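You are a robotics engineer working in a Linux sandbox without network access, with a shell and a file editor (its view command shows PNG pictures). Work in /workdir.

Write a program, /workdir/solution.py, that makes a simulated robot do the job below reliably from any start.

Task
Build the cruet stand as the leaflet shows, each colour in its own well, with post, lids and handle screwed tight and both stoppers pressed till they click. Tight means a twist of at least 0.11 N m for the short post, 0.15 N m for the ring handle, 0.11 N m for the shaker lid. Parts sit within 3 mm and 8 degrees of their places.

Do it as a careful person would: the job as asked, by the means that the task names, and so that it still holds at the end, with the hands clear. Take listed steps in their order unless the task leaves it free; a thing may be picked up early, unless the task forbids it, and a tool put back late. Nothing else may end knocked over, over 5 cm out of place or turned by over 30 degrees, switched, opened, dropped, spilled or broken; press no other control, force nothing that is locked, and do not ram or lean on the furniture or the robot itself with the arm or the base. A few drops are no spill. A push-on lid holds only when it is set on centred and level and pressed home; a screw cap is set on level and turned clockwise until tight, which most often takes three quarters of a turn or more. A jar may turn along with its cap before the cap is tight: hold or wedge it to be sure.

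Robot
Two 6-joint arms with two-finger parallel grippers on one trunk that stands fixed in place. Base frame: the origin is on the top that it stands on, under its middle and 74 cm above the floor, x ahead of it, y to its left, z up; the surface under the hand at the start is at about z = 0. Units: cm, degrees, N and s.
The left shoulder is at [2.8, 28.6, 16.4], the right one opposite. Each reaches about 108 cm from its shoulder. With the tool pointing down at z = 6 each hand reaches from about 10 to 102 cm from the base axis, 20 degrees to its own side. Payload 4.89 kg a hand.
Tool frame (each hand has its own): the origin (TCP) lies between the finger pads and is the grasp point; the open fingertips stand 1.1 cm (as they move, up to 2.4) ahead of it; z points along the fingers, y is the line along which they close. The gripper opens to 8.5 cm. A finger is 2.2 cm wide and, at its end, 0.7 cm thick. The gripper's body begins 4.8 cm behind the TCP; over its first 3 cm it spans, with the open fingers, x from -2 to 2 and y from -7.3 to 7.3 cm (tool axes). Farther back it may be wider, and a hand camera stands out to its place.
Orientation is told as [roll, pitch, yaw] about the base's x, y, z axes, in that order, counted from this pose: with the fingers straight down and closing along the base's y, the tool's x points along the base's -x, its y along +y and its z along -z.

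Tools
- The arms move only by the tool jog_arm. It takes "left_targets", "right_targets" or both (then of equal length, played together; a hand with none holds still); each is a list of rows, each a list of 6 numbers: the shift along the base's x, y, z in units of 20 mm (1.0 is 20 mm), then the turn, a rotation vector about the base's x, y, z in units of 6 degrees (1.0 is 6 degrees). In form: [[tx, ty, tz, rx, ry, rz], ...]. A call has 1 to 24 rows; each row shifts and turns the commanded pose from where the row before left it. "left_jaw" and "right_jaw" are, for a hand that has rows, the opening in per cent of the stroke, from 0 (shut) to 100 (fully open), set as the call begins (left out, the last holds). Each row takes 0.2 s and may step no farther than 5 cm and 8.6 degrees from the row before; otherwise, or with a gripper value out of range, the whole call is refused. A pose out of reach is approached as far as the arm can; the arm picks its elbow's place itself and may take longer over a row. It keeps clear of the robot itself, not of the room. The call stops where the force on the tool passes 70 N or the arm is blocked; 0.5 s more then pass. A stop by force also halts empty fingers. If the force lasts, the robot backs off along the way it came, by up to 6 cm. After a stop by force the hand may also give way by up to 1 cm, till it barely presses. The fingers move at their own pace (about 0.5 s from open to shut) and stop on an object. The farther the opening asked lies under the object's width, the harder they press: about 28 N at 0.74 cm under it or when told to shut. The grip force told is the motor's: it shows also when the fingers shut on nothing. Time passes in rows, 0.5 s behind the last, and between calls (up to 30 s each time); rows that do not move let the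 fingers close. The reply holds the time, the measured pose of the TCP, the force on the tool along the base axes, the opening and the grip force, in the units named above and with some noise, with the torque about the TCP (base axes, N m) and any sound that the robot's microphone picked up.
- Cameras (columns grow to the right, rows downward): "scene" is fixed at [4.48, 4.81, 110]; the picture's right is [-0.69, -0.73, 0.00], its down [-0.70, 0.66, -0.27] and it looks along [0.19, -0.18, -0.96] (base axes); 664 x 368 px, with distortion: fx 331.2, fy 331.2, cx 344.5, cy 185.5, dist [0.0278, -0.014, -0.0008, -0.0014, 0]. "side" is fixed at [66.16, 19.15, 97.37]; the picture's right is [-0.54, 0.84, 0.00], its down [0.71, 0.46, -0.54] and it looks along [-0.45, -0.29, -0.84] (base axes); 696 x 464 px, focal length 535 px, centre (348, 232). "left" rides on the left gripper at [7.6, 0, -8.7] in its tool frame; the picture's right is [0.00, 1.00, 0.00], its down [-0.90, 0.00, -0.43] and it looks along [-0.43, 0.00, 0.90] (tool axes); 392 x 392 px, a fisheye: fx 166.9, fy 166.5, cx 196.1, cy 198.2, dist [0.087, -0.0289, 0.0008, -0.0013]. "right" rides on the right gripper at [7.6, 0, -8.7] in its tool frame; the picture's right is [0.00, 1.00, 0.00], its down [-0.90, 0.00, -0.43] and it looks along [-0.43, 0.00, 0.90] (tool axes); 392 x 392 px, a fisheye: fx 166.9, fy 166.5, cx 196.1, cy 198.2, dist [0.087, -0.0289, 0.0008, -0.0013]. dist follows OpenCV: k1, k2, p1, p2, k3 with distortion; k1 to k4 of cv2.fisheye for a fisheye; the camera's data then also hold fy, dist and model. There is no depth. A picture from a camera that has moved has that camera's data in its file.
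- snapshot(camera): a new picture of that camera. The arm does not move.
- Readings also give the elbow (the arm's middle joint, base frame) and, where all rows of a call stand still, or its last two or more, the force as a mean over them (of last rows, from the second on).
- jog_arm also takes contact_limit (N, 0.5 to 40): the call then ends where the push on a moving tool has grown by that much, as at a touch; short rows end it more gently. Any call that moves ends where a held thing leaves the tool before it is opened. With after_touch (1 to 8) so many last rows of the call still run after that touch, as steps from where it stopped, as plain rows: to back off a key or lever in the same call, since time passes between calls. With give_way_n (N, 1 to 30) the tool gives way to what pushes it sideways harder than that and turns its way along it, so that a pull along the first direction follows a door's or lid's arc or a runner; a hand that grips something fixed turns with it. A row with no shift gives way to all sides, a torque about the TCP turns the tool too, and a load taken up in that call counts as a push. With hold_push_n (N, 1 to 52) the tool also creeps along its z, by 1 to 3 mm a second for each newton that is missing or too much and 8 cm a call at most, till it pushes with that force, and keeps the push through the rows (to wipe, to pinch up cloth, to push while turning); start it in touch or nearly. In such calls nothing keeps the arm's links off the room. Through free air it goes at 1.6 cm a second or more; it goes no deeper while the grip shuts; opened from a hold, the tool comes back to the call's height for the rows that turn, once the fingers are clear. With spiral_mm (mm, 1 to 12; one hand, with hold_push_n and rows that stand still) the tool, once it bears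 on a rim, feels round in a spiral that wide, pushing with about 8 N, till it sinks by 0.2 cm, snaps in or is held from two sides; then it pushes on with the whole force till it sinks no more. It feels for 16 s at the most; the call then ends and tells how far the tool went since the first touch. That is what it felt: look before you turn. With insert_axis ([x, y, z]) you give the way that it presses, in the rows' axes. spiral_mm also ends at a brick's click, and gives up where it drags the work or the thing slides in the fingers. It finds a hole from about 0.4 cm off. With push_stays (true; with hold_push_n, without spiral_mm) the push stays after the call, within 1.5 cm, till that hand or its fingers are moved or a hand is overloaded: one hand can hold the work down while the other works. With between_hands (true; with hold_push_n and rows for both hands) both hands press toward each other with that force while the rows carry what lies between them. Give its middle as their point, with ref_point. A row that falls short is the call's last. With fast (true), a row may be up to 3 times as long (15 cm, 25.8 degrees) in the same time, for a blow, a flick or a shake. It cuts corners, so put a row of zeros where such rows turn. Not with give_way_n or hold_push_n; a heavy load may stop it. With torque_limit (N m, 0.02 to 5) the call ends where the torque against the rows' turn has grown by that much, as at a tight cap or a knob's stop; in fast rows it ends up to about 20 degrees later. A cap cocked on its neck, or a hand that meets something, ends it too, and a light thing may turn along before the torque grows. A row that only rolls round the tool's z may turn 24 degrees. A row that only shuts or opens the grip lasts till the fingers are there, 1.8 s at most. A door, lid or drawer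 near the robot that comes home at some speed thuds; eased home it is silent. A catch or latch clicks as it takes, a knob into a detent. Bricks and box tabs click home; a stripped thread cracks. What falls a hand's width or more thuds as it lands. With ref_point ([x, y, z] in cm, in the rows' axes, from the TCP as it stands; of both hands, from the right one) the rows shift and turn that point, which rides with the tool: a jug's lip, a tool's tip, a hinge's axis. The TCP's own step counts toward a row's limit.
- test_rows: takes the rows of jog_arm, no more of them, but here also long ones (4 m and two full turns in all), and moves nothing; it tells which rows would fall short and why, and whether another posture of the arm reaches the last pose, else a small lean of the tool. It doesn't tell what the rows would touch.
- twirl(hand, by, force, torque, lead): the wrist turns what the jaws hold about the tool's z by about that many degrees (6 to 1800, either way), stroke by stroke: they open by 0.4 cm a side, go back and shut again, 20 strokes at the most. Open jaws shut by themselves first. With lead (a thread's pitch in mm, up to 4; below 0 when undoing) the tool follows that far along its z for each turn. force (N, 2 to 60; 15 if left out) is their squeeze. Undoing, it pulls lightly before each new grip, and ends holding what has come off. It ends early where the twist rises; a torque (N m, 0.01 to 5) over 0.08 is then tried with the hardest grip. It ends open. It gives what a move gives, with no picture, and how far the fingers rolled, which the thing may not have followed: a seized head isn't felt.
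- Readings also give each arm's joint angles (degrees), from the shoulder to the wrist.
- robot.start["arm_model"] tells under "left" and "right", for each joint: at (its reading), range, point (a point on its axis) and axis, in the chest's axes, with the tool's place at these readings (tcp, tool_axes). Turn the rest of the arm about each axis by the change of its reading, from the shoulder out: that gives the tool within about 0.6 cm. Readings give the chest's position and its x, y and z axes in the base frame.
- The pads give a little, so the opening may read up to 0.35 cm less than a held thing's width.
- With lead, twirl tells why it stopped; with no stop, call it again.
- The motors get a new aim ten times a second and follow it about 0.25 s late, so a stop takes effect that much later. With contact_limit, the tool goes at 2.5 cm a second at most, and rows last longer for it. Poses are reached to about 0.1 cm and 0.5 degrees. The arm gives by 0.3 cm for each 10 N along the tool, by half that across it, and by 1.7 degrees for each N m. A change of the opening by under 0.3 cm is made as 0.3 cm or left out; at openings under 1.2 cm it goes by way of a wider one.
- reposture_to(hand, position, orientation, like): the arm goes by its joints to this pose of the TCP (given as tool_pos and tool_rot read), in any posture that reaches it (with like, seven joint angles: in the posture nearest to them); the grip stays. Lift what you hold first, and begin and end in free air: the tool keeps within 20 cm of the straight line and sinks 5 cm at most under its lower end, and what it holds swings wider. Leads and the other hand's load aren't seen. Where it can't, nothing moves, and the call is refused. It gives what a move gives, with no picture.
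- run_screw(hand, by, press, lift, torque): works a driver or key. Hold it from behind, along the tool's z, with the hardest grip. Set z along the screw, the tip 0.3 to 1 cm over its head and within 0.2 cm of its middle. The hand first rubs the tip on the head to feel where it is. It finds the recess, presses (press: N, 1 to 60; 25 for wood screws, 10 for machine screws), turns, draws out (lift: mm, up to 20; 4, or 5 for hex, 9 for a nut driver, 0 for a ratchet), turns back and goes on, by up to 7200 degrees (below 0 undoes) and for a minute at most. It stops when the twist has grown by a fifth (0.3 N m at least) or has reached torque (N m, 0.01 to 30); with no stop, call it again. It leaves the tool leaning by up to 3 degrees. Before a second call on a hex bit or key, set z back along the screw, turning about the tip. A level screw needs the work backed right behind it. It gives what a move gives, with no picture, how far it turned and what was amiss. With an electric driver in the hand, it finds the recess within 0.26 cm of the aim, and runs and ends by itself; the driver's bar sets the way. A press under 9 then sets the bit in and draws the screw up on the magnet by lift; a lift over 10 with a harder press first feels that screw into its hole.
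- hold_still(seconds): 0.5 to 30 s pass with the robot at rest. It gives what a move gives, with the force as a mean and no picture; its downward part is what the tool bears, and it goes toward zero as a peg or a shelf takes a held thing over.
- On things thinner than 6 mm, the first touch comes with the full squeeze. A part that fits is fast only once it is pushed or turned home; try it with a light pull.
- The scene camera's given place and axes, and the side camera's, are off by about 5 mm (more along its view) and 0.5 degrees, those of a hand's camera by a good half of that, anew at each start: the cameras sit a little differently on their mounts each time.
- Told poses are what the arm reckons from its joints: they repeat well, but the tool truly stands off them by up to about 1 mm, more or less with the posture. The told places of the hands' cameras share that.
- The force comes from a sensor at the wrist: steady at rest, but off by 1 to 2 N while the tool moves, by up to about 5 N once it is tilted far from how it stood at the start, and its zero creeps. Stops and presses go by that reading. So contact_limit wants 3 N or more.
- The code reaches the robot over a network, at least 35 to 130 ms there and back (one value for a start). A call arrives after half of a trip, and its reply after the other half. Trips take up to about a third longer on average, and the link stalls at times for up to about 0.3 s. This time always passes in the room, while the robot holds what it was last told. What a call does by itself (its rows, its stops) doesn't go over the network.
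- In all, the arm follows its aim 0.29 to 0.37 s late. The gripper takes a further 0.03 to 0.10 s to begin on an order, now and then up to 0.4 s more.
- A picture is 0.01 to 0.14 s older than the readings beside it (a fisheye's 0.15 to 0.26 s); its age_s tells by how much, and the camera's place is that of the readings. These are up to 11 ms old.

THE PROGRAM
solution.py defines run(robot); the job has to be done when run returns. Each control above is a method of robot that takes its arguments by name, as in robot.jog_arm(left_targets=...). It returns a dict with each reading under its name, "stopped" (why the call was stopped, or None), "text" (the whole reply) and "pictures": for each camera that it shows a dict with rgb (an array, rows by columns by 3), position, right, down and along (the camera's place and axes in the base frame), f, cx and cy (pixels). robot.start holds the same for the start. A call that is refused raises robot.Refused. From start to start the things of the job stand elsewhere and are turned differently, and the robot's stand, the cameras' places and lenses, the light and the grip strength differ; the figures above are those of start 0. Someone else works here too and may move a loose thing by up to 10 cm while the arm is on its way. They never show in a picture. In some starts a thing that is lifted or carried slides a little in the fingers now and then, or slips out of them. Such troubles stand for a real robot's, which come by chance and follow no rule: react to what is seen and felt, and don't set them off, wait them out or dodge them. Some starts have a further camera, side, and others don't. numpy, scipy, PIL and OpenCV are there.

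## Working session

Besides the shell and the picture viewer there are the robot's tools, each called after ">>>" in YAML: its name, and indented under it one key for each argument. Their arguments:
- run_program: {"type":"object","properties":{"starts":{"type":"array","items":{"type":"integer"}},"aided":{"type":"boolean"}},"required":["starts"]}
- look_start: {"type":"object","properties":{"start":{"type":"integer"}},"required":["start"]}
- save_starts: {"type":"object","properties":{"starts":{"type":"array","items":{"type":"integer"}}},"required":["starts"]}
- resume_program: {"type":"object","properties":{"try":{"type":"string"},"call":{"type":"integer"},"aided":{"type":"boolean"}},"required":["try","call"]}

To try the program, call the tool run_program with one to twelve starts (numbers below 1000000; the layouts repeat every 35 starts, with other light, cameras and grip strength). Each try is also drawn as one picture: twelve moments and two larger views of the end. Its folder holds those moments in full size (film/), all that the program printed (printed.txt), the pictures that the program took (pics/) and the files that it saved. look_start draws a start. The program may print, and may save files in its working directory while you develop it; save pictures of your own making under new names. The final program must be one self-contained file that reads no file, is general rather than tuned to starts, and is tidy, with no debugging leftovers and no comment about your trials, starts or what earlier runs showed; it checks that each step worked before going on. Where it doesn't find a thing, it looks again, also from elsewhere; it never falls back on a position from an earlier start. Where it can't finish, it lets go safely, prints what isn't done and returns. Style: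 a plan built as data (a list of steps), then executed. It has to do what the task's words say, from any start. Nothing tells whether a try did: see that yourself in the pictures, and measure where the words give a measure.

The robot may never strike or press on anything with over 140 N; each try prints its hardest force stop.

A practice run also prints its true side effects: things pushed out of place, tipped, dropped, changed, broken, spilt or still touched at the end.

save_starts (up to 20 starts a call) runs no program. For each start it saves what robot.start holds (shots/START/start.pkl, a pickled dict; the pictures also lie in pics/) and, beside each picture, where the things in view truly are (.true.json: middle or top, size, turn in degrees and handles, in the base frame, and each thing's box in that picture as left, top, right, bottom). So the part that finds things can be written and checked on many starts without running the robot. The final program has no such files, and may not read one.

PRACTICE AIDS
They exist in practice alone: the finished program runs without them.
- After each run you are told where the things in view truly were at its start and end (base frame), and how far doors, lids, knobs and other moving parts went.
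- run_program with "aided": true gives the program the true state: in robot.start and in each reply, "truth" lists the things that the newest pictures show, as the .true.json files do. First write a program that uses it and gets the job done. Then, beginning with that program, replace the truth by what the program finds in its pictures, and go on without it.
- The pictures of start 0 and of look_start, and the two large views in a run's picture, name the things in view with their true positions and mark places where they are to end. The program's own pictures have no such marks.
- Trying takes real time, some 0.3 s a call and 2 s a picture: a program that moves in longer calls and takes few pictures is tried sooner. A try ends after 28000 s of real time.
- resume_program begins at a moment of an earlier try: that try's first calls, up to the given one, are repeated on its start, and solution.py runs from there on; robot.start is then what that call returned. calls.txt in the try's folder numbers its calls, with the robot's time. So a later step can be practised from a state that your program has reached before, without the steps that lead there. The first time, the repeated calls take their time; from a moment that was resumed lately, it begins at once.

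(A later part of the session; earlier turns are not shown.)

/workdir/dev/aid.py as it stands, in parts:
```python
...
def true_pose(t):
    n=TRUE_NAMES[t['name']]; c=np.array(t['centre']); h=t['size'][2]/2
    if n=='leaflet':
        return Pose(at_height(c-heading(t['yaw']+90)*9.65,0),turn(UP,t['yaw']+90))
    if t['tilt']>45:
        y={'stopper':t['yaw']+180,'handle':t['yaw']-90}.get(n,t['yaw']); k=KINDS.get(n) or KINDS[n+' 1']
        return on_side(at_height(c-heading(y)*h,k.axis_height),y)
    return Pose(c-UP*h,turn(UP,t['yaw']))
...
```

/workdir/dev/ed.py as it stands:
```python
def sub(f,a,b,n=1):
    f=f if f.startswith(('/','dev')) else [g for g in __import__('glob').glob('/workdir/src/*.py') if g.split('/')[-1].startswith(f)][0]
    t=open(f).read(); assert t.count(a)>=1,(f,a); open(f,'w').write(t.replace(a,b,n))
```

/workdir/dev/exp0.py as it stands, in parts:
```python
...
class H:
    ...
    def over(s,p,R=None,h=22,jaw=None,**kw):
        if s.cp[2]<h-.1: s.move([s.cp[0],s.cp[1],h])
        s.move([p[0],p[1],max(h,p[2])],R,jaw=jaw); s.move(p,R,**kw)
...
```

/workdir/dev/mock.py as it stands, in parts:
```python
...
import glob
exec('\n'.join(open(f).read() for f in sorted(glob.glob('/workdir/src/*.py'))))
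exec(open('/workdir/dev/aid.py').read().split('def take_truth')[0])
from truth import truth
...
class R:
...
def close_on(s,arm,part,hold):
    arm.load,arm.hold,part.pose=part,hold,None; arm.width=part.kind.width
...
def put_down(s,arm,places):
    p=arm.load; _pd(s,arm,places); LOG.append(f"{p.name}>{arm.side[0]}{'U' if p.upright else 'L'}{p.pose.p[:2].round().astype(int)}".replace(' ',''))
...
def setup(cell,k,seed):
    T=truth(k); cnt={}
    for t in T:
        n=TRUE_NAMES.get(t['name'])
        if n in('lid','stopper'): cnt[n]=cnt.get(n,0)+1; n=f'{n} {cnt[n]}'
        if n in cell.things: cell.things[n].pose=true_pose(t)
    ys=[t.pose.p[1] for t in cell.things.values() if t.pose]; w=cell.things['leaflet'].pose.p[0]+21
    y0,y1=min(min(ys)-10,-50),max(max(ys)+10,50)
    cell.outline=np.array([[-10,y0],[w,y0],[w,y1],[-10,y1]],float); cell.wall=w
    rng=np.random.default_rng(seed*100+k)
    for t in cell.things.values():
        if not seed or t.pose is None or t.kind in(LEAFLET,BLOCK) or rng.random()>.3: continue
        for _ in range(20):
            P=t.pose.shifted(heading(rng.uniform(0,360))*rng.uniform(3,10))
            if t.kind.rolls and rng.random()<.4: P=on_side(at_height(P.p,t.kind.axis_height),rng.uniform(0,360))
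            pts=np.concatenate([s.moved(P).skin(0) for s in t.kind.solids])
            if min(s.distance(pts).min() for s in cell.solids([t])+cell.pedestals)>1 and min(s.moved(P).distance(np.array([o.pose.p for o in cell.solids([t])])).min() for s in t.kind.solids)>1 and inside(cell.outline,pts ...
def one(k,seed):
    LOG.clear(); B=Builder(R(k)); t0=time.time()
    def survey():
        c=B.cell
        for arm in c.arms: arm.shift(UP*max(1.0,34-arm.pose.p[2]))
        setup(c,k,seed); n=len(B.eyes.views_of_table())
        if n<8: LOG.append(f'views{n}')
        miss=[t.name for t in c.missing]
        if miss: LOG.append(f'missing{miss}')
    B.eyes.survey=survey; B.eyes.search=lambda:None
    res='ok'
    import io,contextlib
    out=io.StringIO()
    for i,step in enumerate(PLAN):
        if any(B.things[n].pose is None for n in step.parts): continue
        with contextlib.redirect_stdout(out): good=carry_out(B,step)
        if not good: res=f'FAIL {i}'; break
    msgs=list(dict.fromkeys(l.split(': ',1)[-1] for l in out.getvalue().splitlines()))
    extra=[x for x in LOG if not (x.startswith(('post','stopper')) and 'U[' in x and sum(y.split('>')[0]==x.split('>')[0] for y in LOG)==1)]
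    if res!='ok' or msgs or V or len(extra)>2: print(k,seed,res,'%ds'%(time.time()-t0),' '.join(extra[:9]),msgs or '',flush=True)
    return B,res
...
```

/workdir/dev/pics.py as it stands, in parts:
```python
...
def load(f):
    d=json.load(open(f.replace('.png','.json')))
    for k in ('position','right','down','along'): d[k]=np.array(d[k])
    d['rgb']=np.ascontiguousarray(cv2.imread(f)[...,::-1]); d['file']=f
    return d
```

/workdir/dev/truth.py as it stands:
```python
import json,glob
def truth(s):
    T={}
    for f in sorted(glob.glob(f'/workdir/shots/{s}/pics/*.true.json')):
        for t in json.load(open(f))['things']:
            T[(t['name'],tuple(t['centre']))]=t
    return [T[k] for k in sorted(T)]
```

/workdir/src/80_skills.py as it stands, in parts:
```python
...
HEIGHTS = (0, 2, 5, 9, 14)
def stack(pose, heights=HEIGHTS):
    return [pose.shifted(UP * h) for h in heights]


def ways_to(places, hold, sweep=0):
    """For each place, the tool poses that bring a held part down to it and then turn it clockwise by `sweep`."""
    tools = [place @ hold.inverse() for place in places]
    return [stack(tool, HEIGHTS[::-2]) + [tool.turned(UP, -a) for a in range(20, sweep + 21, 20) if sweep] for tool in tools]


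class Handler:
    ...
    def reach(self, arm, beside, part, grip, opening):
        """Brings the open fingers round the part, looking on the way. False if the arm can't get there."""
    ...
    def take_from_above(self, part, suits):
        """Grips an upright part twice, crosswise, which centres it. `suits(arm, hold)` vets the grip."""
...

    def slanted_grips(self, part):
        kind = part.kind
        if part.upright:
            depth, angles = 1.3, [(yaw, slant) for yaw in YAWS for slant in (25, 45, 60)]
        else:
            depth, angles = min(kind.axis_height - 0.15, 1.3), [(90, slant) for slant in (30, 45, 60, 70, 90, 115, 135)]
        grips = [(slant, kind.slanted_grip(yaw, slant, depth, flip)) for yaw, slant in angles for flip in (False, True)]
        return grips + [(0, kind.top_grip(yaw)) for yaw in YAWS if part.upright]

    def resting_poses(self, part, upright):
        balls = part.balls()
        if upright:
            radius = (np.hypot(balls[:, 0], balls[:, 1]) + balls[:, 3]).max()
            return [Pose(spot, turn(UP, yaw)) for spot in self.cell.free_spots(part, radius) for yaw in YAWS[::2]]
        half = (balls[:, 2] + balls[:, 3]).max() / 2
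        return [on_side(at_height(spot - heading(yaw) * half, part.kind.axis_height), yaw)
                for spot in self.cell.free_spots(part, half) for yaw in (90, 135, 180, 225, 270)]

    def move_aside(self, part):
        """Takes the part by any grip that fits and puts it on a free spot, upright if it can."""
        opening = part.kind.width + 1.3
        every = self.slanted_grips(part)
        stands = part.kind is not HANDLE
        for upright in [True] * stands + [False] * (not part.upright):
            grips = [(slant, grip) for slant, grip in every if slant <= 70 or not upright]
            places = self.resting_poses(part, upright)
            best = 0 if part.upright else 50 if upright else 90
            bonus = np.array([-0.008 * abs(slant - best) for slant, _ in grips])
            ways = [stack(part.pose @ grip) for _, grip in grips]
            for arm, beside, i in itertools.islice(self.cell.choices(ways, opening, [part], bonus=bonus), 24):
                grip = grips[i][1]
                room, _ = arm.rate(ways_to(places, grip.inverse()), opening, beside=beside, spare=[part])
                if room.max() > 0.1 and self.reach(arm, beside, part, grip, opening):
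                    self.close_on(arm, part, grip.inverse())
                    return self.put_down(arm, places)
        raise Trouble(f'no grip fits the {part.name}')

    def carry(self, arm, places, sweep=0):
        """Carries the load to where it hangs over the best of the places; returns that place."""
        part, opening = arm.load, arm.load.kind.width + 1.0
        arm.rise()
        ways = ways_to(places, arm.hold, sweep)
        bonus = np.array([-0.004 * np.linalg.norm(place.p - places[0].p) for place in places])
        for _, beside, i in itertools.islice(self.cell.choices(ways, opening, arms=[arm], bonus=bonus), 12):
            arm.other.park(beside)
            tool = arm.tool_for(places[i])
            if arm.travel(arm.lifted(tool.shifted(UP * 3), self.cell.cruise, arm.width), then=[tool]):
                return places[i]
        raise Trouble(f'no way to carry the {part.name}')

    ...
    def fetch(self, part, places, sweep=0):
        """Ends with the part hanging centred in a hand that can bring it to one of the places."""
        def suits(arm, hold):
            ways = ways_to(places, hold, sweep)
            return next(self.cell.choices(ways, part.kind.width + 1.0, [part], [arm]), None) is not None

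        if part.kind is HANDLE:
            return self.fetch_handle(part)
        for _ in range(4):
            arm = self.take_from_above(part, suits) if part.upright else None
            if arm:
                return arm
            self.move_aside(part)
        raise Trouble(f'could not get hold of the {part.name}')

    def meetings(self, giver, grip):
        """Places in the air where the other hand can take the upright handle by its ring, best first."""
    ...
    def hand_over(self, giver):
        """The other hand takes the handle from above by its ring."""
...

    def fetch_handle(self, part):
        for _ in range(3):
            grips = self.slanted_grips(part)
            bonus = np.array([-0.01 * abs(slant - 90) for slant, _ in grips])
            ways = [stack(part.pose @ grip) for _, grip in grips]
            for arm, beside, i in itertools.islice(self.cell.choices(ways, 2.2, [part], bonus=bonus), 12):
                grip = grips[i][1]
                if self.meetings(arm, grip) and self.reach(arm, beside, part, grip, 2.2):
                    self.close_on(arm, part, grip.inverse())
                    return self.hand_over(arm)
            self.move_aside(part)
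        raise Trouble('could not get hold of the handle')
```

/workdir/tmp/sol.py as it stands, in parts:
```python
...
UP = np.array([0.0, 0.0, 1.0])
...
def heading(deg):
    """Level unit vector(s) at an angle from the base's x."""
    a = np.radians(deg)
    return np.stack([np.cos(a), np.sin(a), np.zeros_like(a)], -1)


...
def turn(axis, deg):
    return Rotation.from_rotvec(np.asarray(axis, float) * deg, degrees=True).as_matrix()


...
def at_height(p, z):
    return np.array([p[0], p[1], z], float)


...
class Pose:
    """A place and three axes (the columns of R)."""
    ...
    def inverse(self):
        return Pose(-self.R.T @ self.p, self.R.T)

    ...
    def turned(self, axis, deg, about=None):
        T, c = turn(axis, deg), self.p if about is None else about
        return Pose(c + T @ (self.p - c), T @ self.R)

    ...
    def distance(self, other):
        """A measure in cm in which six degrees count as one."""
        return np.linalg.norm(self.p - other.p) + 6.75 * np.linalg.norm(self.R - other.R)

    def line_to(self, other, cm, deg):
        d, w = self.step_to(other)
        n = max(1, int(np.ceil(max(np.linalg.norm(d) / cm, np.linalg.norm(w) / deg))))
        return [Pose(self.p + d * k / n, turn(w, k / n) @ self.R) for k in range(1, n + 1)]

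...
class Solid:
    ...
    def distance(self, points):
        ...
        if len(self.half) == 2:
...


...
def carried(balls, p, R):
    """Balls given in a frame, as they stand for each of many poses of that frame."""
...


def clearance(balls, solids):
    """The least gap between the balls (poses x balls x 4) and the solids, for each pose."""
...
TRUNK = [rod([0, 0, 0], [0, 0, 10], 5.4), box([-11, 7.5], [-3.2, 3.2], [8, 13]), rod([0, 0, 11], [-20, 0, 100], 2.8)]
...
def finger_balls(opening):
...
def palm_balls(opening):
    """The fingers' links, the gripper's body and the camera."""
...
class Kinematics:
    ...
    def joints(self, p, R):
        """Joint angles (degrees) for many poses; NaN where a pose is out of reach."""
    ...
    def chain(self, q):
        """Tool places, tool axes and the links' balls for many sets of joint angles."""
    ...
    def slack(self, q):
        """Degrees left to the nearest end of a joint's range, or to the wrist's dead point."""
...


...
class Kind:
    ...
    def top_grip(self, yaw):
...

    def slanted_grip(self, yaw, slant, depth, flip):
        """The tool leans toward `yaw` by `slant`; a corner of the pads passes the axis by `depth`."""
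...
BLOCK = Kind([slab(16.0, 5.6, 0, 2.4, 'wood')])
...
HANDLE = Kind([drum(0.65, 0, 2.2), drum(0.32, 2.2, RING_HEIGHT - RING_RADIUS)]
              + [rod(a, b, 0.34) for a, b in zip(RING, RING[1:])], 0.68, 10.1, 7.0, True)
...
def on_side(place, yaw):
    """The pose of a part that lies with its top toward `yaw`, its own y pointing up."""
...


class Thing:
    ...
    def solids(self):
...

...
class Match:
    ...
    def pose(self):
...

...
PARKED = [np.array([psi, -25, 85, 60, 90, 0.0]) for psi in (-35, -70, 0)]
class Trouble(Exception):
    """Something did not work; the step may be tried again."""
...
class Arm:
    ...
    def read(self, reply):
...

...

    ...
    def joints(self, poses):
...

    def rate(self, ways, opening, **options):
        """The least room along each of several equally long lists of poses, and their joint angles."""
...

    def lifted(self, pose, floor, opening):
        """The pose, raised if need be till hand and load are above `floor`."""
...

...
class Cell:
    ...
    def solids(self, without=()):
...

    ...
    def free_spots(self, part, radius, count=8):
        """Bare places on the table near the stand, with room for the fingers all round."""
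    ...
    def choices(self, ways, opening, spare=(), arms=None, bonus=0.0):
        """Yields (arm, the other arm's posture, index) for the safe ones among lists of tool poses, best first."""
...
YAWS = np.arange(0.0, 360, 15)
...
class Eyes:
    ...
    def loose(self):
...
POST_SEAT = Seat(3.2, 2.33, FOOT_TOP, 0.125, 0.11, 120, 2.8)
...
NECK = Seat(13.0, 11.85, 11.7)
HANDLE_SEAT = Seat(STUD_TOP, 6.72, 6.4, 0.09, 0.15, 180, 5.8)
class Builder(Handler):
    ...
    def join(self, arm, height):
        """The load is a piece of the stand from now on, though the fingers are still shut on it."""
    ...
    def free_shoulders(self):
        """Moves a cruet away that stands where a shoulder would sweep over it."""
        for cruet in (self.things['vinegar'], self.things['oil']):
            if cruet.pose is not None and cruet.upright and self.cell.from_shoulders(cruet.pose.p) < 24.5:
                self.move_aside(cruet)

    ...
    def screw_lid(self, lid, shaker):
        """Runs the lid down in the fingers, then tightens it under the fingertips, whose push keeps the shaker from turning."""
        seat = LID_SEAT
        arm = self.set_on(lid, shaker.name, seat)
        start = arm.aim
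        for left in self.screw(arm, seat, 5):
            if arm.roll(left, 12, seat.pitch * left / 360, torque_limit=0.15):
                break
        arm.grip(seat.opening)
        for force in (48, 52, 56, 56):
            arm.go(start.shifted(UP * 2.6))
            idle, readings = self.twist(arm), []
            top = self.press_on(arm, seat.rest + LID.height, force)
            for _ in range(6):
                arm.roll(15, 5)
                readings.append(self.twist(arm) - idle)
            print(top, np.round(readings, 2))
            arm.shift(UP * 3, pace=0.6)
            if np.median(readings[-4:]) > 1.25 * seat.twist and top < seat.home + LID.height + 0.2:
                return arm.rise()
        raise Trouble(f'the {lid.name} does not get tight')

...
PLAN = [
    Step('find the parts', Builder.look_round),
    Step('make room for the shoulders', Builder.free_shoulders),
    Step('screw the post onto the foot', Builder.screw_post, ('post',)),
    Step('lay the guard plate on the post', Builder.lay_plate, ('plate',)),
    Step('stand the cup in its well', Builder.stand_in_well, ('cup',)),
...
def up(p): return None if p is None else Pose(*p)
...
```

View /workdir/tmp/m.png

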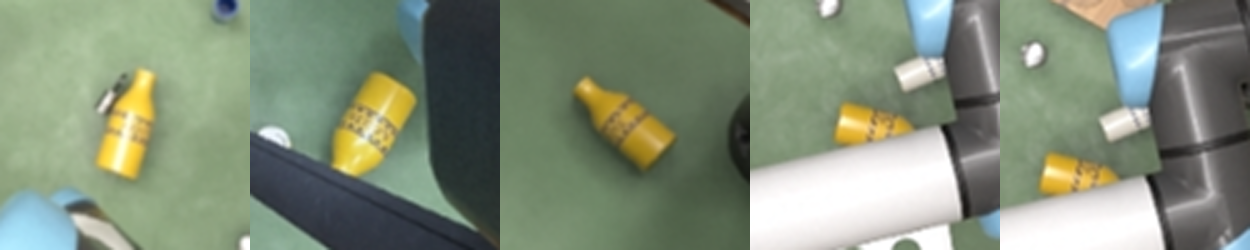

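```bash
cd /workdir && python3 - <<'P'
import json,numpy as np
for k,d in ((1,(28,-100)),(6,(-55,90)),(10,(-75,-70)),(22,(100,20)),(22,(-50,15))):
    c=json.load(open(f'shots/{k}/pics/000_scene.json')); r,dn=np.array(c['right'])[:2],np.array(c['down'])[:2]
    v=np.linalg.solve(np.array([r,dn]),d); print(k,np.degrees(np.arctan2(v[1],v[0])).round())
P
cat dev/vdata.py; cat dev/tv2.py | head -40
```

```text
1 31.0
6 140.0
10 -6.0
22 10.0
22 -142.0
import sys,pickle,glob; sys.path[:0]=['/workdir/tmp','/workdir/dev']
import numpy as np
from truth import truth
RUNS=['028_start41','029_start57']+['030_start%d'%s for s in (36,37,39,43,45,66)]
def data(run):
    D=pickle.load(open(f'/workdir/runs/{run}/data.pkl','rb')); D['layout']=int(run.split('start')[1])%35; D['truth']=truth(D['layout']); return D
from tv import *
def find(V,T,th,centre=(35,0),reach=70):
    M=[v.clear_of([t for t in T.values() if t is not th]) for v in V]; k=th.kind
    G=guesses(V,M,k,centre,reach); b=best_match(V,M,list(G))
    return [b]+[g for g in G if g is not b] if b else []
def err(D,th):
    n=th.name.split()[0]; c=th.pose(UP*th.kind.height/2)
    L=[t for t in D['truth'] if TRUE_NAMES.get(t['name'])==n]
    if n=='leaflet': c=th.pose([9.65,0,0])
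    t=min(L,key=lambda t:np.hypot(*(c-t['centre'])[:2])); d=(c-t['centre'])[:2]
    y=th.pose.yaw if th.upright else bearing(th.pose.R[:,2])
    return d,wrap(y-t['yaw']),(t['tilt']>45)==th.upright
def identify(D,V,verbose=True):
    T={n:Thing(n) for n in KINDS}; out=[]
    hope={t:sum(4*np.prod(np.sort(s.half)[-2:]) for s in t.kind.solids)*1.3 for t in T.values()}; fresh={}
    while hope:
        th=max(hope,key=hope.get)
        if th not in fresh:
            fresh[th]=R=find(V,T,th); hope[th]=R[0].gain if R else 0; continue
        R=fresh[th]; del hope[th]; fresh={}
        if not R: out.append(th.name+' NONE'); continue
        th.pose=R[0].pose; d,dy,bad=err(D,th); bad=bad or np.hypot(*d)>.8
        alt=[r.gain for r in R[1:] if np.linalg.norm(r.pose.p-th.pose.p)>1]
        if bad or verbose: out.append(f"{th.name}: {'BAD ' if bad else ''}{d} y{dy:.0f} g{R[0].gain:.1f} q{R[0].quality:.2f} s{R[0].seen:.2f} alt{max(alt,default=0):.1f}")
    return T,out
if __name__=='__main__':
  np.set_printoptions(precision=2,suppress=True)
  for run in [RUNS[int(a)] for a in sys.argv[1:]]:
    D=data(run); t0=time.time()
    V=[mkview(D,s) for s in D['shots'] if s['tag'] in('first','survey')]
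    O=table_outline(V)
    for v in V: v.keep_to(O)
    T,out=identify(D,V)
    print(run,'far',O[:,0].max(),'leaflet',T['leaflet'].pose.p[0].round(1),round(time.time()-t0),'s'); print('  '+'\n  '.join(out))
```

```bash
cd /workdir && python3 - <<'P'
import sys; sys.path.insert(0,'dev')
from ed import sub
sub('dev/mock.py',"        if n in cell.things: cell.things[n].pose=true_pose(t)","        if t['tilt']>45 and n in('oil','salt'): t['yaw']+=-90 if k==22 else 90\n        if n in cell.things: cell.things[n].pose=true_pose(t)")
t=open('src/80_skills.py').read()
a=t.index('    def slanted_grips('); b=t.index('    def carry(')
t=t[:a]+'''    def slanted_grips(self, part):
        kind = part.kind
        if part.upright:
            depth, angles = 1.3, [(yaw, slant) for yaw in YAWS for slant in (25, 45, 60)]
        else:
            depth, angles = min(kind.axis_height - 0.25, 1.3), [(90, slant) for slant in (30, 45, 60, 70, 90, 115, 135)]
        grips = [(slant, kind.slanted_grip(yaw, slant, depth, flip)) for yaw, slant in angles for flip in (False, True)]
        return grips + [(0, kind.top_grip(yaw)) for yaw in YAWS if part.upright]

    def resting_poses(self, part, upright):
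        """Poses on free spots; lying ones only where a slanted hand can come to stand the part up."""
        balls = part.balls()
        if upright:
            radius = (np.hypot(balls[:, 0], balls[:, 1]) + balls[:, 3]).max()
            return [Pose(spot, turn(UP, yaw)) for spot in self.cell.free_spots(part, radius) for yaw in YAWS[::2]]
        kind, half = part.kind, (balls[:, 2] + balls[:, 3]).max() / 2
        poses = [on_side(at_height(spot - heading(yaw) * half, kind.axis_height), yaw)
                 for spot in self.cell.free_spots(part, half) for yaw in YAWS[::2]]
        grip = kind.slanted_grip(90, 90 if kind is HANDLE else 50, 0.3, False)
        ways = [stack(pose @ grip, HEIGHTS[::2]) for pose in poses]
        room = np.max([arm.rate(ways, kind.width + 1.3, beside=PARKED[0], spare=[part])[0] for arm in self.cell.arms], 0)
        return [pose for pose, r in zip(poses, room) if r > 0.3] or poses

    def move_aside(self, part):
        """Takes the part by any grip that fits and puts it on a free spot, upright if it can. False if none fits."""
        opening = part.kind.width + 1.3
        every = self.slanted_grips(part)
        stands = part.kind is not HANDLE
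        for upright in [True] * stands + [False] * (not part.upright):
            grips = [(slant, grip) for slant, grip in every if slant <= 70 or not upright]
            places = self.resting_poses(part, upright)
            best = 0 if part.upright else 50 if upright else 90
            bonus = np.array([-0.008 * abs(slant - best) for slant, _ in grips])
            ways = [stack(part.pose @ grip) for _, grip in grips]
            for arm, beside, i in itertools.islice(self.cell.choices(ways, opening, [part], bonus=bonus), 24 * bool(places)):
                grip = grips[i][1]
                room, _ = arm.rate(ways_to(places, grip.inverse()), opening, beside=beside, spare=[part])
                if room.max() > 0.1 and self.reach(arm, beside, part, grip, opening):
                    self.close_on(arm, part, grip.inverse())
                    self.put_down(arm, places)
                    return True
        return False

    def clear_round(self, place, but=None):
        """Moves away the loose part that stands most in the way of a hand at this place."""
        def nearness(thing):
            return min(solid.distance(place + UP * 4) for solid in thing.solids())

        others = sorted((t for t in self.eyes.loose() if t is not but and t.kind is not BLOCK), key=nearness)
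        if not any(self.move_aside(thing) for thing in others if nearness(thing) < 16):
            raise Trouble('there is no room for the hand')

'''+t[b:]
open('src/80_skills.py','w').write(t)
sub('80','''        if part.kind is HANDLE:
            return self.fetch_handle(part)
        for _ in range(4):
            arm = self.take_from_above(part, suits) if part.upright else None
            if arm:
                return arm
            self.move_aside(part)
        raise''','''        for _ in range(6):
            if not any(suits(arm, part.kind.top_grip(yaw).inverse()) for arm in self.cell.arms for yaw in YAWS[::len(places)]):
                self.clear_round(places[0].p)
            elif arm := (self.take_from_above(part, suits) if part.upright else self.take_handle(part, suits)):
                return arm
            elif not self.move_aside(part):
                self.clear_round(part.pose(UP * part.kind.height / 2), but=part)
        raise''')
t=open('src/80_skills.py').read()
a=t.index('    def fetch_handle(')
t=t[:a]+'''    def take_handle(self, part, suits):
        """One hand lifts the lying handle, the other takes it over."""
        grips = self.slanted_grips(part)
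        bonus = np.array([-0.01 * abs(slant - 90) for slant, _ in grips])
        ways = [stack(part.pose @ grip) for _, grip in grips]
        takers = [arm for arm in self.cell.arms if part.kind is HANDLE and suits(arm, HANDLE.top_grip(0).inverse())]
        for arm, beside, i in itertools.islice(self.cell.choices(ways, 2.2, [part], bonus=bonus), 24 * bool(takers)):
            grip = grips[i][1]
            if arm.other in takers and self.meetings(arm, grip) and self.reach(arm, beside, part, grip, 2.2):
                self.close_on(arm, part, grip.inverse())
                return self.hand_over(arm)
        return None
'''
open('src/80_skills.py','w').write(t)
sub('85','''                self.move_aside(cruet)''','''                self.move_aside(cruet)''')
P
time python3 dev/mock.py 0 34
```

```text
1 0 ok 21s oil>rU[26-8] lid1>rU[30-18] stopper2>lL[25-7] stopper2>lU[30-14] 
0 0 ok 25s oil>rU[3022] cup>rU[18-16] lid1>rU[18-16] stopper1>rL[47-19] stopper1>rU[18-16] stopper2>rL[46-4] stopper2>rU[46-2] 
2 0 ok 23s oil>rU[26-24] lid1>lU[3012] handle>rL[40-8] 
3 0 FAIL 13 23s cup>rU[32-6] stopper2>lL[27-9] stopper2>lU[260] ['the left arm finds no way out', 'no way to carry the handle']
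5 0 ok 26s vinegar>lU[2616] cup>rU[18-16] lid1>lU[26-16] stopper1>rL[219] stopper1>rU[50-12] 
6 0 FAIL 10 47s lid2>rU[28-16] ['no way to carry the oil']
4 0 FAIL 2 86s vinegar>lU[2822] oil>rU[18-16] lid2>rU[3614] lid2>rU[3614] lid2>rU[3614] lid2>rU[3614] lid2>rU[3614] lid2>rU[3614] lid2>rU[3614] ['could not get hold of the post']
7 0 ok 18s vinegar>rU[66-32] lid1>rU[40-16] stopper2>rL[4610] stopper2>rU[4610] 
9 0 FAIL 13 21s vinegar>lU[38-6] lid1>rU[22-12] lid2>lU[26-6] handle>lL[24-6] ['the left arm finds no way out', 'no way to carry the handle']
10 0 ok 18s vinegar>lU[32-2] oil>rU[32-2] stopper1>lL[23-3] stopper1>lU[32-8] stopper2>lL[31-1] stopper2>lU[300] 
11 0 FAIL 12 25s post>rL[48-41] post>rU[20-16] pepper>lU[2220] lid2>rU[32-22] stopper1>lL[41-9] stopper1>rU[420] ['there is no room for the hand']
13 0 FAIL 5 11s cup>rU[2014] ['no way to carry the cup', 'the right arm finds no way out']
14 0 FAIL 13 24s oil>rU[228] post>rL[5526] post>lU[382] stopper1>rL[47-31] stopper1>rU[46-16] ['there is no room for the hand']
15 0 ok 28s lid2>rU[2614] vinegar>rU[24-2] handle>lL[2612] 
16 0 FAIL 11 12s  ['there is no room for the hand']
17 0 FAIL 12 16s stopper1>lL[5115] stopper1>lU[2014] handle>lL[18-10] ['there is no room for the hand']
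19 0 FAIL 11 16s handle>rL[50-8] ['there is no room for the hand']
21 0 ok 20s vinegar>lU[14-14] salt>rU[32-16] lid1>lU[36-8] 
20 0 FAIL 11 31s oil>rU[280] cup>rU[20-12] salt>rU[28-12] lid1>rU[28-12] handle>lL[30-10] ['there is no room for the hand']
23 0 ok 18s vinegar>rU[2014] stopper2>lL[27-7] stopper2>lU[30-16] 
22 0 ok 19s post>lL[5251] post>lU[3230] pepper>lU[1816] salt>lU[1816] oil>rU[42-10] handle>lL[25-16] 
24 0 FAIL 12 16s  ['there is no room for the hand']
25 0 FAIL 12 19s lid1>lU[240] ['there is no room for the hand']
28 0 ok 16s lid2>rU[24-10] stopper2>lL[500] stopper2>lU[2012] 
29 0 ok 23s vinegar>lU[46-18] plate>rU[62-32] stopper1>lL[25-7] stopper1>lU[508] stopper2>lL[23-5] stopper2>lU[24-6] handle>lL[26-18] 
30 0 FAIL 13 25s vinegar>lU[42-16] pepper>lU[22-10] stopper1>lL[23-11] stopper1>lU[3212] stopper2>lL[21-9] stopper2>lU[3212] ['the left arm finds no way out', 'no way to carry the handle']
31 0 ok 24s oil>rU[18-16] lid1>rU[30-12] lid2>rU[440] stopper1>lL[459] stopper1>lU[3022] 
32 0 ok 25s oil>rU[36-22] cup>rU[24-20] lid1>lU[3618] stopper2>lL[3511] stopper2>lU[448] 
33 0 ok 25s vinegar>lU[22-4] salt>rU[28-16] lid1>lU[340] stopper1>lL[331] stopper1>lU[420] stopper2>lL[331] stopper2>lU[420] 
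ok 21 of 35
real	6m50.929s
user	12m22.624s
sys	0m55.577s
```

```bash
cd /workdir && python3 - <<'P'
import sys; sys.path.insert(0,'dev')
from ed import sub
sub('dev/mock.py',"""exec('\\n'.join(open(f).read() for f in sorted(glob.glob('/workdir/src/*.py'))))""","""open('/workdir/tmp/mocksrc.py','w').write(SRC:='\\n'.join(open(f).read() for f in sorted(glob.glob('/workdir/src/*.py'))).replace('        room[ok] = np.min(gaps, 0)','        room[ok] = np.min(gaps, 0); self.gaps=np.array(gaps)'))
exec(compile(SRC,'/workdir/tmp/mocksrc.py','exec'))
TERMS='slack fingers palm links palmlow wristlow ped1 ped2 other self1 self2 cruise hand'.split()
def why(arm,poses,opening,**k):
    q=poses if isinstance(poses,np.ndarray) else arm.joints(poses); r=arm.room(q,opening,**k)
    if r.min()<-.5 and arm.kin.slack(q).min()<1: return 'slack %.0f'%arm.kin.slack(q).min()
    g=arm.gaps.min(1); i=g.argmin(); s=f'{TERMS[i]} {g[i]:.1f}'
    if i in(1,2,3,12):
        p,R_,L=arm.kin.chain(q); b={1:carried(finger_balls(opening),p,R_),3:L}.get(i); b=carried(palm_balls(opening),p,R_) if b is None else b
        d={n:clearance(b,t.solids()).min() for n,t in arm.cell.things.items() if t.pose is not None and not(i==1 and t in k.get('spare',()))}; d['trunk']=clearance(b,TRUNK).min(); d['wall']=clearance(b,arm.cell.solids()[3:4]).min()
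        s+=' '+min(d,key=d.get)
    return s""")
sub('dev/mock.py',"def one(k,seed):","def one(k,seed,stop=99):")
sub('dev/mock.py',"        if any(B.things[n].pose","        if i==stop: return B\n        if any(B.things[n].pose")
P
cat > tmp/d1.py <<'P'
import sys; sys.path.insert(0,'dev')
from mock import *
from collections import Counter
def f(a):
    k,step=a; B=one(k,0,step); out=[]
    st=PLAN[step]; part=B.things[st.parts[0]]
    out.append(f'{k} {step} foot {B.cell.foot.pose.p} {B.cell.foot.pose.yaw:.0f} {part.name} {part.pose.p} {part.pose.R[:,2]} leaflet {B.things["leaflet"].pose.p}')
    seat={2:POST_SEAT,11:NECK,12:NECK,13:HANDLE_SEAT}[step]
    place=Pose(at_height(B.spot(st.parts[-1]),seat.home))
    for arm in B.cell.arms:
        W=ways_to([place.turned(UP,y) for y in YAWS],part.kind.top_grip(0).inverse(),seat.stroke)
        r,_=arm.rate(W,part.kind.width+1,beside=PARKED[0],spare=[part]); out.append(f'  place {arm.side} {r.max():.1f} '+why(arm,W[r.argmax()],part.kind.width+1,beside=PARKED[0],spare=[part]))
        G=B.slanted_grips(part); W=[stack(part.pose@g) for _,g in G]; r,_=arm.rate(W,part.kind.width+1.3,beside=PARKED[0],spare=[part])
        i=r.argmax(); out[-1]+=f' | grip {G[i][0]} '+why(arm,W[i],part.kind.width+1.3,beside=PARKED[0],spare=[part])
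    print('\n'.join(out),flush=True)
import multiprocessing as mp
with mp.Pool(2) as p: p.map(f,eval(sys.argv[1]),1)
P
python3 tmp/d1.py "[(4,2),(11,12),(16,11),(17,12),(19,11),(20,11),(24,12),(25,12),(14,13)]"
```

```text
4 2 foot [35.  -5.5  0. ] -90 post [31.5  6.2  0.9] [-1.  -0.2  0. ] leaflet [59.4 -5.1  0. ]
  place left 0.5 fingers 0.5 foot | grip 90 fingers -0.3 foot
  place right 0.5 fingers 0.5 foot | grip 90 fingers -0.3 foot
16 11 foot [32.5  5.5  0. ] -83 stopper 1 [18.6 39.7  1.2] [-0.3  1.   0. ] leaflet [55.8 13.8  0. ]
  place left 0.6 fingers 0.6 vinegar | grip 30 slack -2
  place right 0.6 fingers 0.6 vinegar | grip 115 other -6.6
11 12 foot [27.9  1.8  0. ] 91 stopper 2 [43.4 13.3  1.2] [ 1.  -0.2  0. ] leaflet [51.1 -1.1  0. ]
  place left 0.6 fingers 0.6 oil | grip 70 fingers -0.4 handle
  place right 0.6 fingers 0.6 oil | grip 70 fingers -0.4 handle
17 12 foot [35.1  4.9  0. ] -93 stopper 2 [50.9 49.6  1.2] [ 0.9 -0.4  0. ] leaflet [60.6 20.4  0. ]
  place left 0.6 fingers 0.6 oil | grip 90 fingers -0.5 block
  place right 0.6 fingers 0.6 oil | grip 30 slack -99
19 11 foot [34.1  9.9  0. ] -89 stopper 1 [33.9 21.5  1.2] [ 1. -0.  0.] leaflet [59.7 20.4  0. ]
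  place left 0.6 fingers 0.6 vinegar | grip 45 slack 0
  place right 0.6 fingers 0.6 vinegar | grip 30 palm -1.3 plate
24 12 foot [40.  14.7  0. ] 5 stopper 2 [53.1 24.2  1.2] [0.8 0.6 0. ] leaflet [60.   9.6  0. ]
  place left 0.6 fingers 0.6 oil | grip 90 fingers -0.7 block
  place right 0.6 fingers 0.6 oil | grip 90 slack 1
20 11 foot [ 45.4 -20.6   0. ] 158 stopper 1 [44.7 24.8  1.2] [ 1. -0.  0.] leaflet [ 60.2 -14.5   0. ]
  place left 0.6 fingers 0.6 vinegar | grip 70 fingers -0.2 block
  place right 0.6 fingers 0.6 vinegar | grip 70 fingers -0.2 block
25 12 foot [23.7 15.   0. ] 4 stopper 2 [51.9 24.1  1.2] [-0.9 -0.4  0. ] leaflet [58.  14.6  0. ]
  place left 0.6 fingers 0.6 oil | grip 70 fingers -0.8 block
  place right 0.6 fingers 0.6 oil | grip 60 fingers -0.8 block
14 13 foot [29.7 -9.9  0. ] 157 handle [36.9 12.   0.5] [ 0.8 -0.5  0. ] leaflet [55.1 -5.1  0. ]
  place left 3.1 fingers 3.1 stopper 1 | grip 60 fingers -0.3 block
  place right 3.1 fingers 3.1 stopper 1 | grip 60 fingers -0.3 block
```

```bash
cd /workdir && cat > tmp/d2.py <<'P'
import sys; sys.path.insert(0,'dev')
from mock import *
import mock
def f(a):
    k,step=a; B=one(k,0,step); out=[f'== {k} {step} foot {B.cell.foot.pose.p}']
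    st=PLAN[step]; parts=[B.things[n] for n in st.parts]
    route=Arm.route
    def r2(s,goal,opening,then=()):
        r=route(s,goal,opening,then)
        if r is None and len(out)<6:
            a,b=(s.lifted(x,s.cell.cruise,opening) for x in (s.pose,goal)); up,down=s.joints([s.pose]+s.pose.line_to(a,2,5)),s.joints([b]+b.line_to(goal,2,5))
            out.append(f'  route {s.side} load {s.load and s.load.name} {s.pose.p} q{s.q} -> {goal.p} q{down[-1]} other q{s.other.q}\n     up: '+why(s,up,s.width)+' down: '+why(s,down,opening)+' across: '+why(s,np.linspace(up[-1],down[0],30),opening,cruising=True))
        return r
    Arm.route=r2
    try: st.action(B,*parts)
    except Trouble as e: out.append(str(e))
    Arm.route=route
    print('\n'.join(out),flush=True)
import multiprocessing as mp
with mp.Pool(2) as p: p.map(f,eval(sys.argv[1]),1)
P
python3 tmp/d2.py "[(3,13),(6,10),(9,13),(13,4),(30,13)]"
```

```text
== 3 13 foot [45.6  1.7  0. ]
  route left load None [26.2  2.1 27.3] q[ 69.7   4.  140.  201.8 140.1  25.8] -> [35.  45.9 50.3] q[-35. -25.  85.  60.  90.   0.] other q[ 40.9  -0.5  95.9  95.4  90.  145.9]
     up: links 1.6 trunk down: links 7.4 leaflet across: other -7.8
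the left arm finds no way out
== 6 10 foot [21.6  8.3  0. ]
  route right load oil [ -5.2 -19.3  18.3] q[100.4 -15.3 125.8  84.6 105.6 -29. ] -> [ 35.  -14.   22.1] q[ 46.7  -3.9 149.2 195.2 129.   27.9] other q[-35. -25.  85.  60.  90.   0.]
     up: links 2.2 trunk down: slack 3.0 across: cruise -4.7
  route right load oil [ -5.2 -19.3  18.3] q[100.4 -15.3 125.8  84.6 105.6 -29. ] -> [ 41.  -18.   22.1] q[ 30.9  -3.5 150.5 203.1 116.4  16.7] other q[-35. -25.  85.  60.  90.   0.]
     up: links 2.2 trunk down: slack 2.6 across: cruise -5.5
  route right load oil [ -5.2 -19.3  18.3] q[100.4 -15.3 125.8  84.6 105.6 -29. ] -> [ 41.1 -17.5  22.1] q[ 44.    1.4 136.2 163.1 146.4  60.2] other q[-35. -25.  85.  60.  90.   0.]
     up: links 2.2 trunk down: self2 1.9 across: links -5.7 trunk
  route right load oil [ -5.2 -19.3  18.3] q[100.4 -15.3 125.8  84.6 105.6 -29. ] -> [ 35.1 -13.5  22.1] q[ 55.   -1.2 133.  140.4 149.6  80.1] other q[-35. -25.  85.  60.  90.   0.]
     up: links 2.2 trunk down: self2 2.0 across: links -6.0 trunk
  route right load oil [ -5.2 -19.3  18.3] q[100.4 -15.3 125.8  84.6 105.6 -29. ] -> [32.9 -8.5 22.1] q[  11.7    9.4  105.    62.1   54.8 -156. ] other q[-35. -25.  85.  60.  90.   0.]
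     up: links 2.2 trunk down: slack 4.0 across: links -6.3 trunk
no way to carry the oil
== 13 4 foot [26.2 32.   0. ]
  route right load cup [ 31.3 -40.1  21.1] q[-27.6 -40.3 135.4  95.1  90.  -46.6] -> [24.  28.6 21.1] q[ 65.1  32.7  67.4 100.1  90.   -6.9] other q[  0. -25.  85.  60.  90.   0.]
     up: links 4.4 trunk down: other 1.0 across: other -4.3
  route right load cup [ 31.3 -40.1  21.1] q[-27.6 -40.3 135.4  95.1  90.  -46.6] -> [24.  28.6 21.1] q[ 65.1  32.7  67.4 100.1  90.    8.1] other q[  0. -25.  85.  60.  90.   0.]
     up: links 4.4 trunk down: other 1.0 across: other -4.3
  route right load cup [ 31.3 -40.1  21.1] q[-27.6 -40.3 135.4  95.1  90.  -46.6] -> [24.  28.6 21.1] q[ 65.1  32.7  67.4 100.1  90.  -21.9] other q[  0. -25.  85.  60.  90.   0.]
     up: links 4.4 trunk down: other 1.0 across: other -4.3
  route right load cup [ 31.3 -40.1  21.1] q[-27.6 -40.3 135.4  95.1  90.  -46.6] -> [24.  28.6 21.1] q[ 65.1  32.7  67.4 100.1  90.   23.1] other q[  0. -25.  85.  60.  90.   0.]
     up: links 4.4 trunk down: other 1.0 across: other -4.3
  route right load cup [ 31.3 -40.1  21.1] q[-27.6 -40.3 135.4  95.1  90.  -46.6] -> [24.  28.6 21.1] q[ 65.1  32.7  67.4 100.1  90.  -36.9] other q[  0. -25.  85.  60.  90.   0.]
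     up: links 4.4 trunk down: other 1.0 across: other -4.3
no way to carry the cup
== 9 13 foot [28.5 11.   0. ]
  route left load None [26.2  2.1 27.3] q[ 69.7   4.  140.  201.8 140.1  25.8] -> [35.  45.9 50.3] q[-35. -25.  85.  60.  90.  -0.] other q[ 40.9  -0.5  95.9  95.4  90.  145.9]
     up: links 1.6 trunk down: links 7.4 leaflet across: other -7.8
the left arm finds no way out
== 30 13 foot [37.3 -1.2  0. ]
  route left load None [27.1  4.  27.3] q[ 56.9  -3.5 149.6 214.  115.2   9.8] -> [35.  45.9 50.3] q[-35. -25.  85.  60.  90.  -0.] other q[ 40.9  -0.5  95.9  95.4  90.  -19.1]
     up: other 2.7 down: links 7.4 leaflet across: other -2.9
the left arm finds no way out
```

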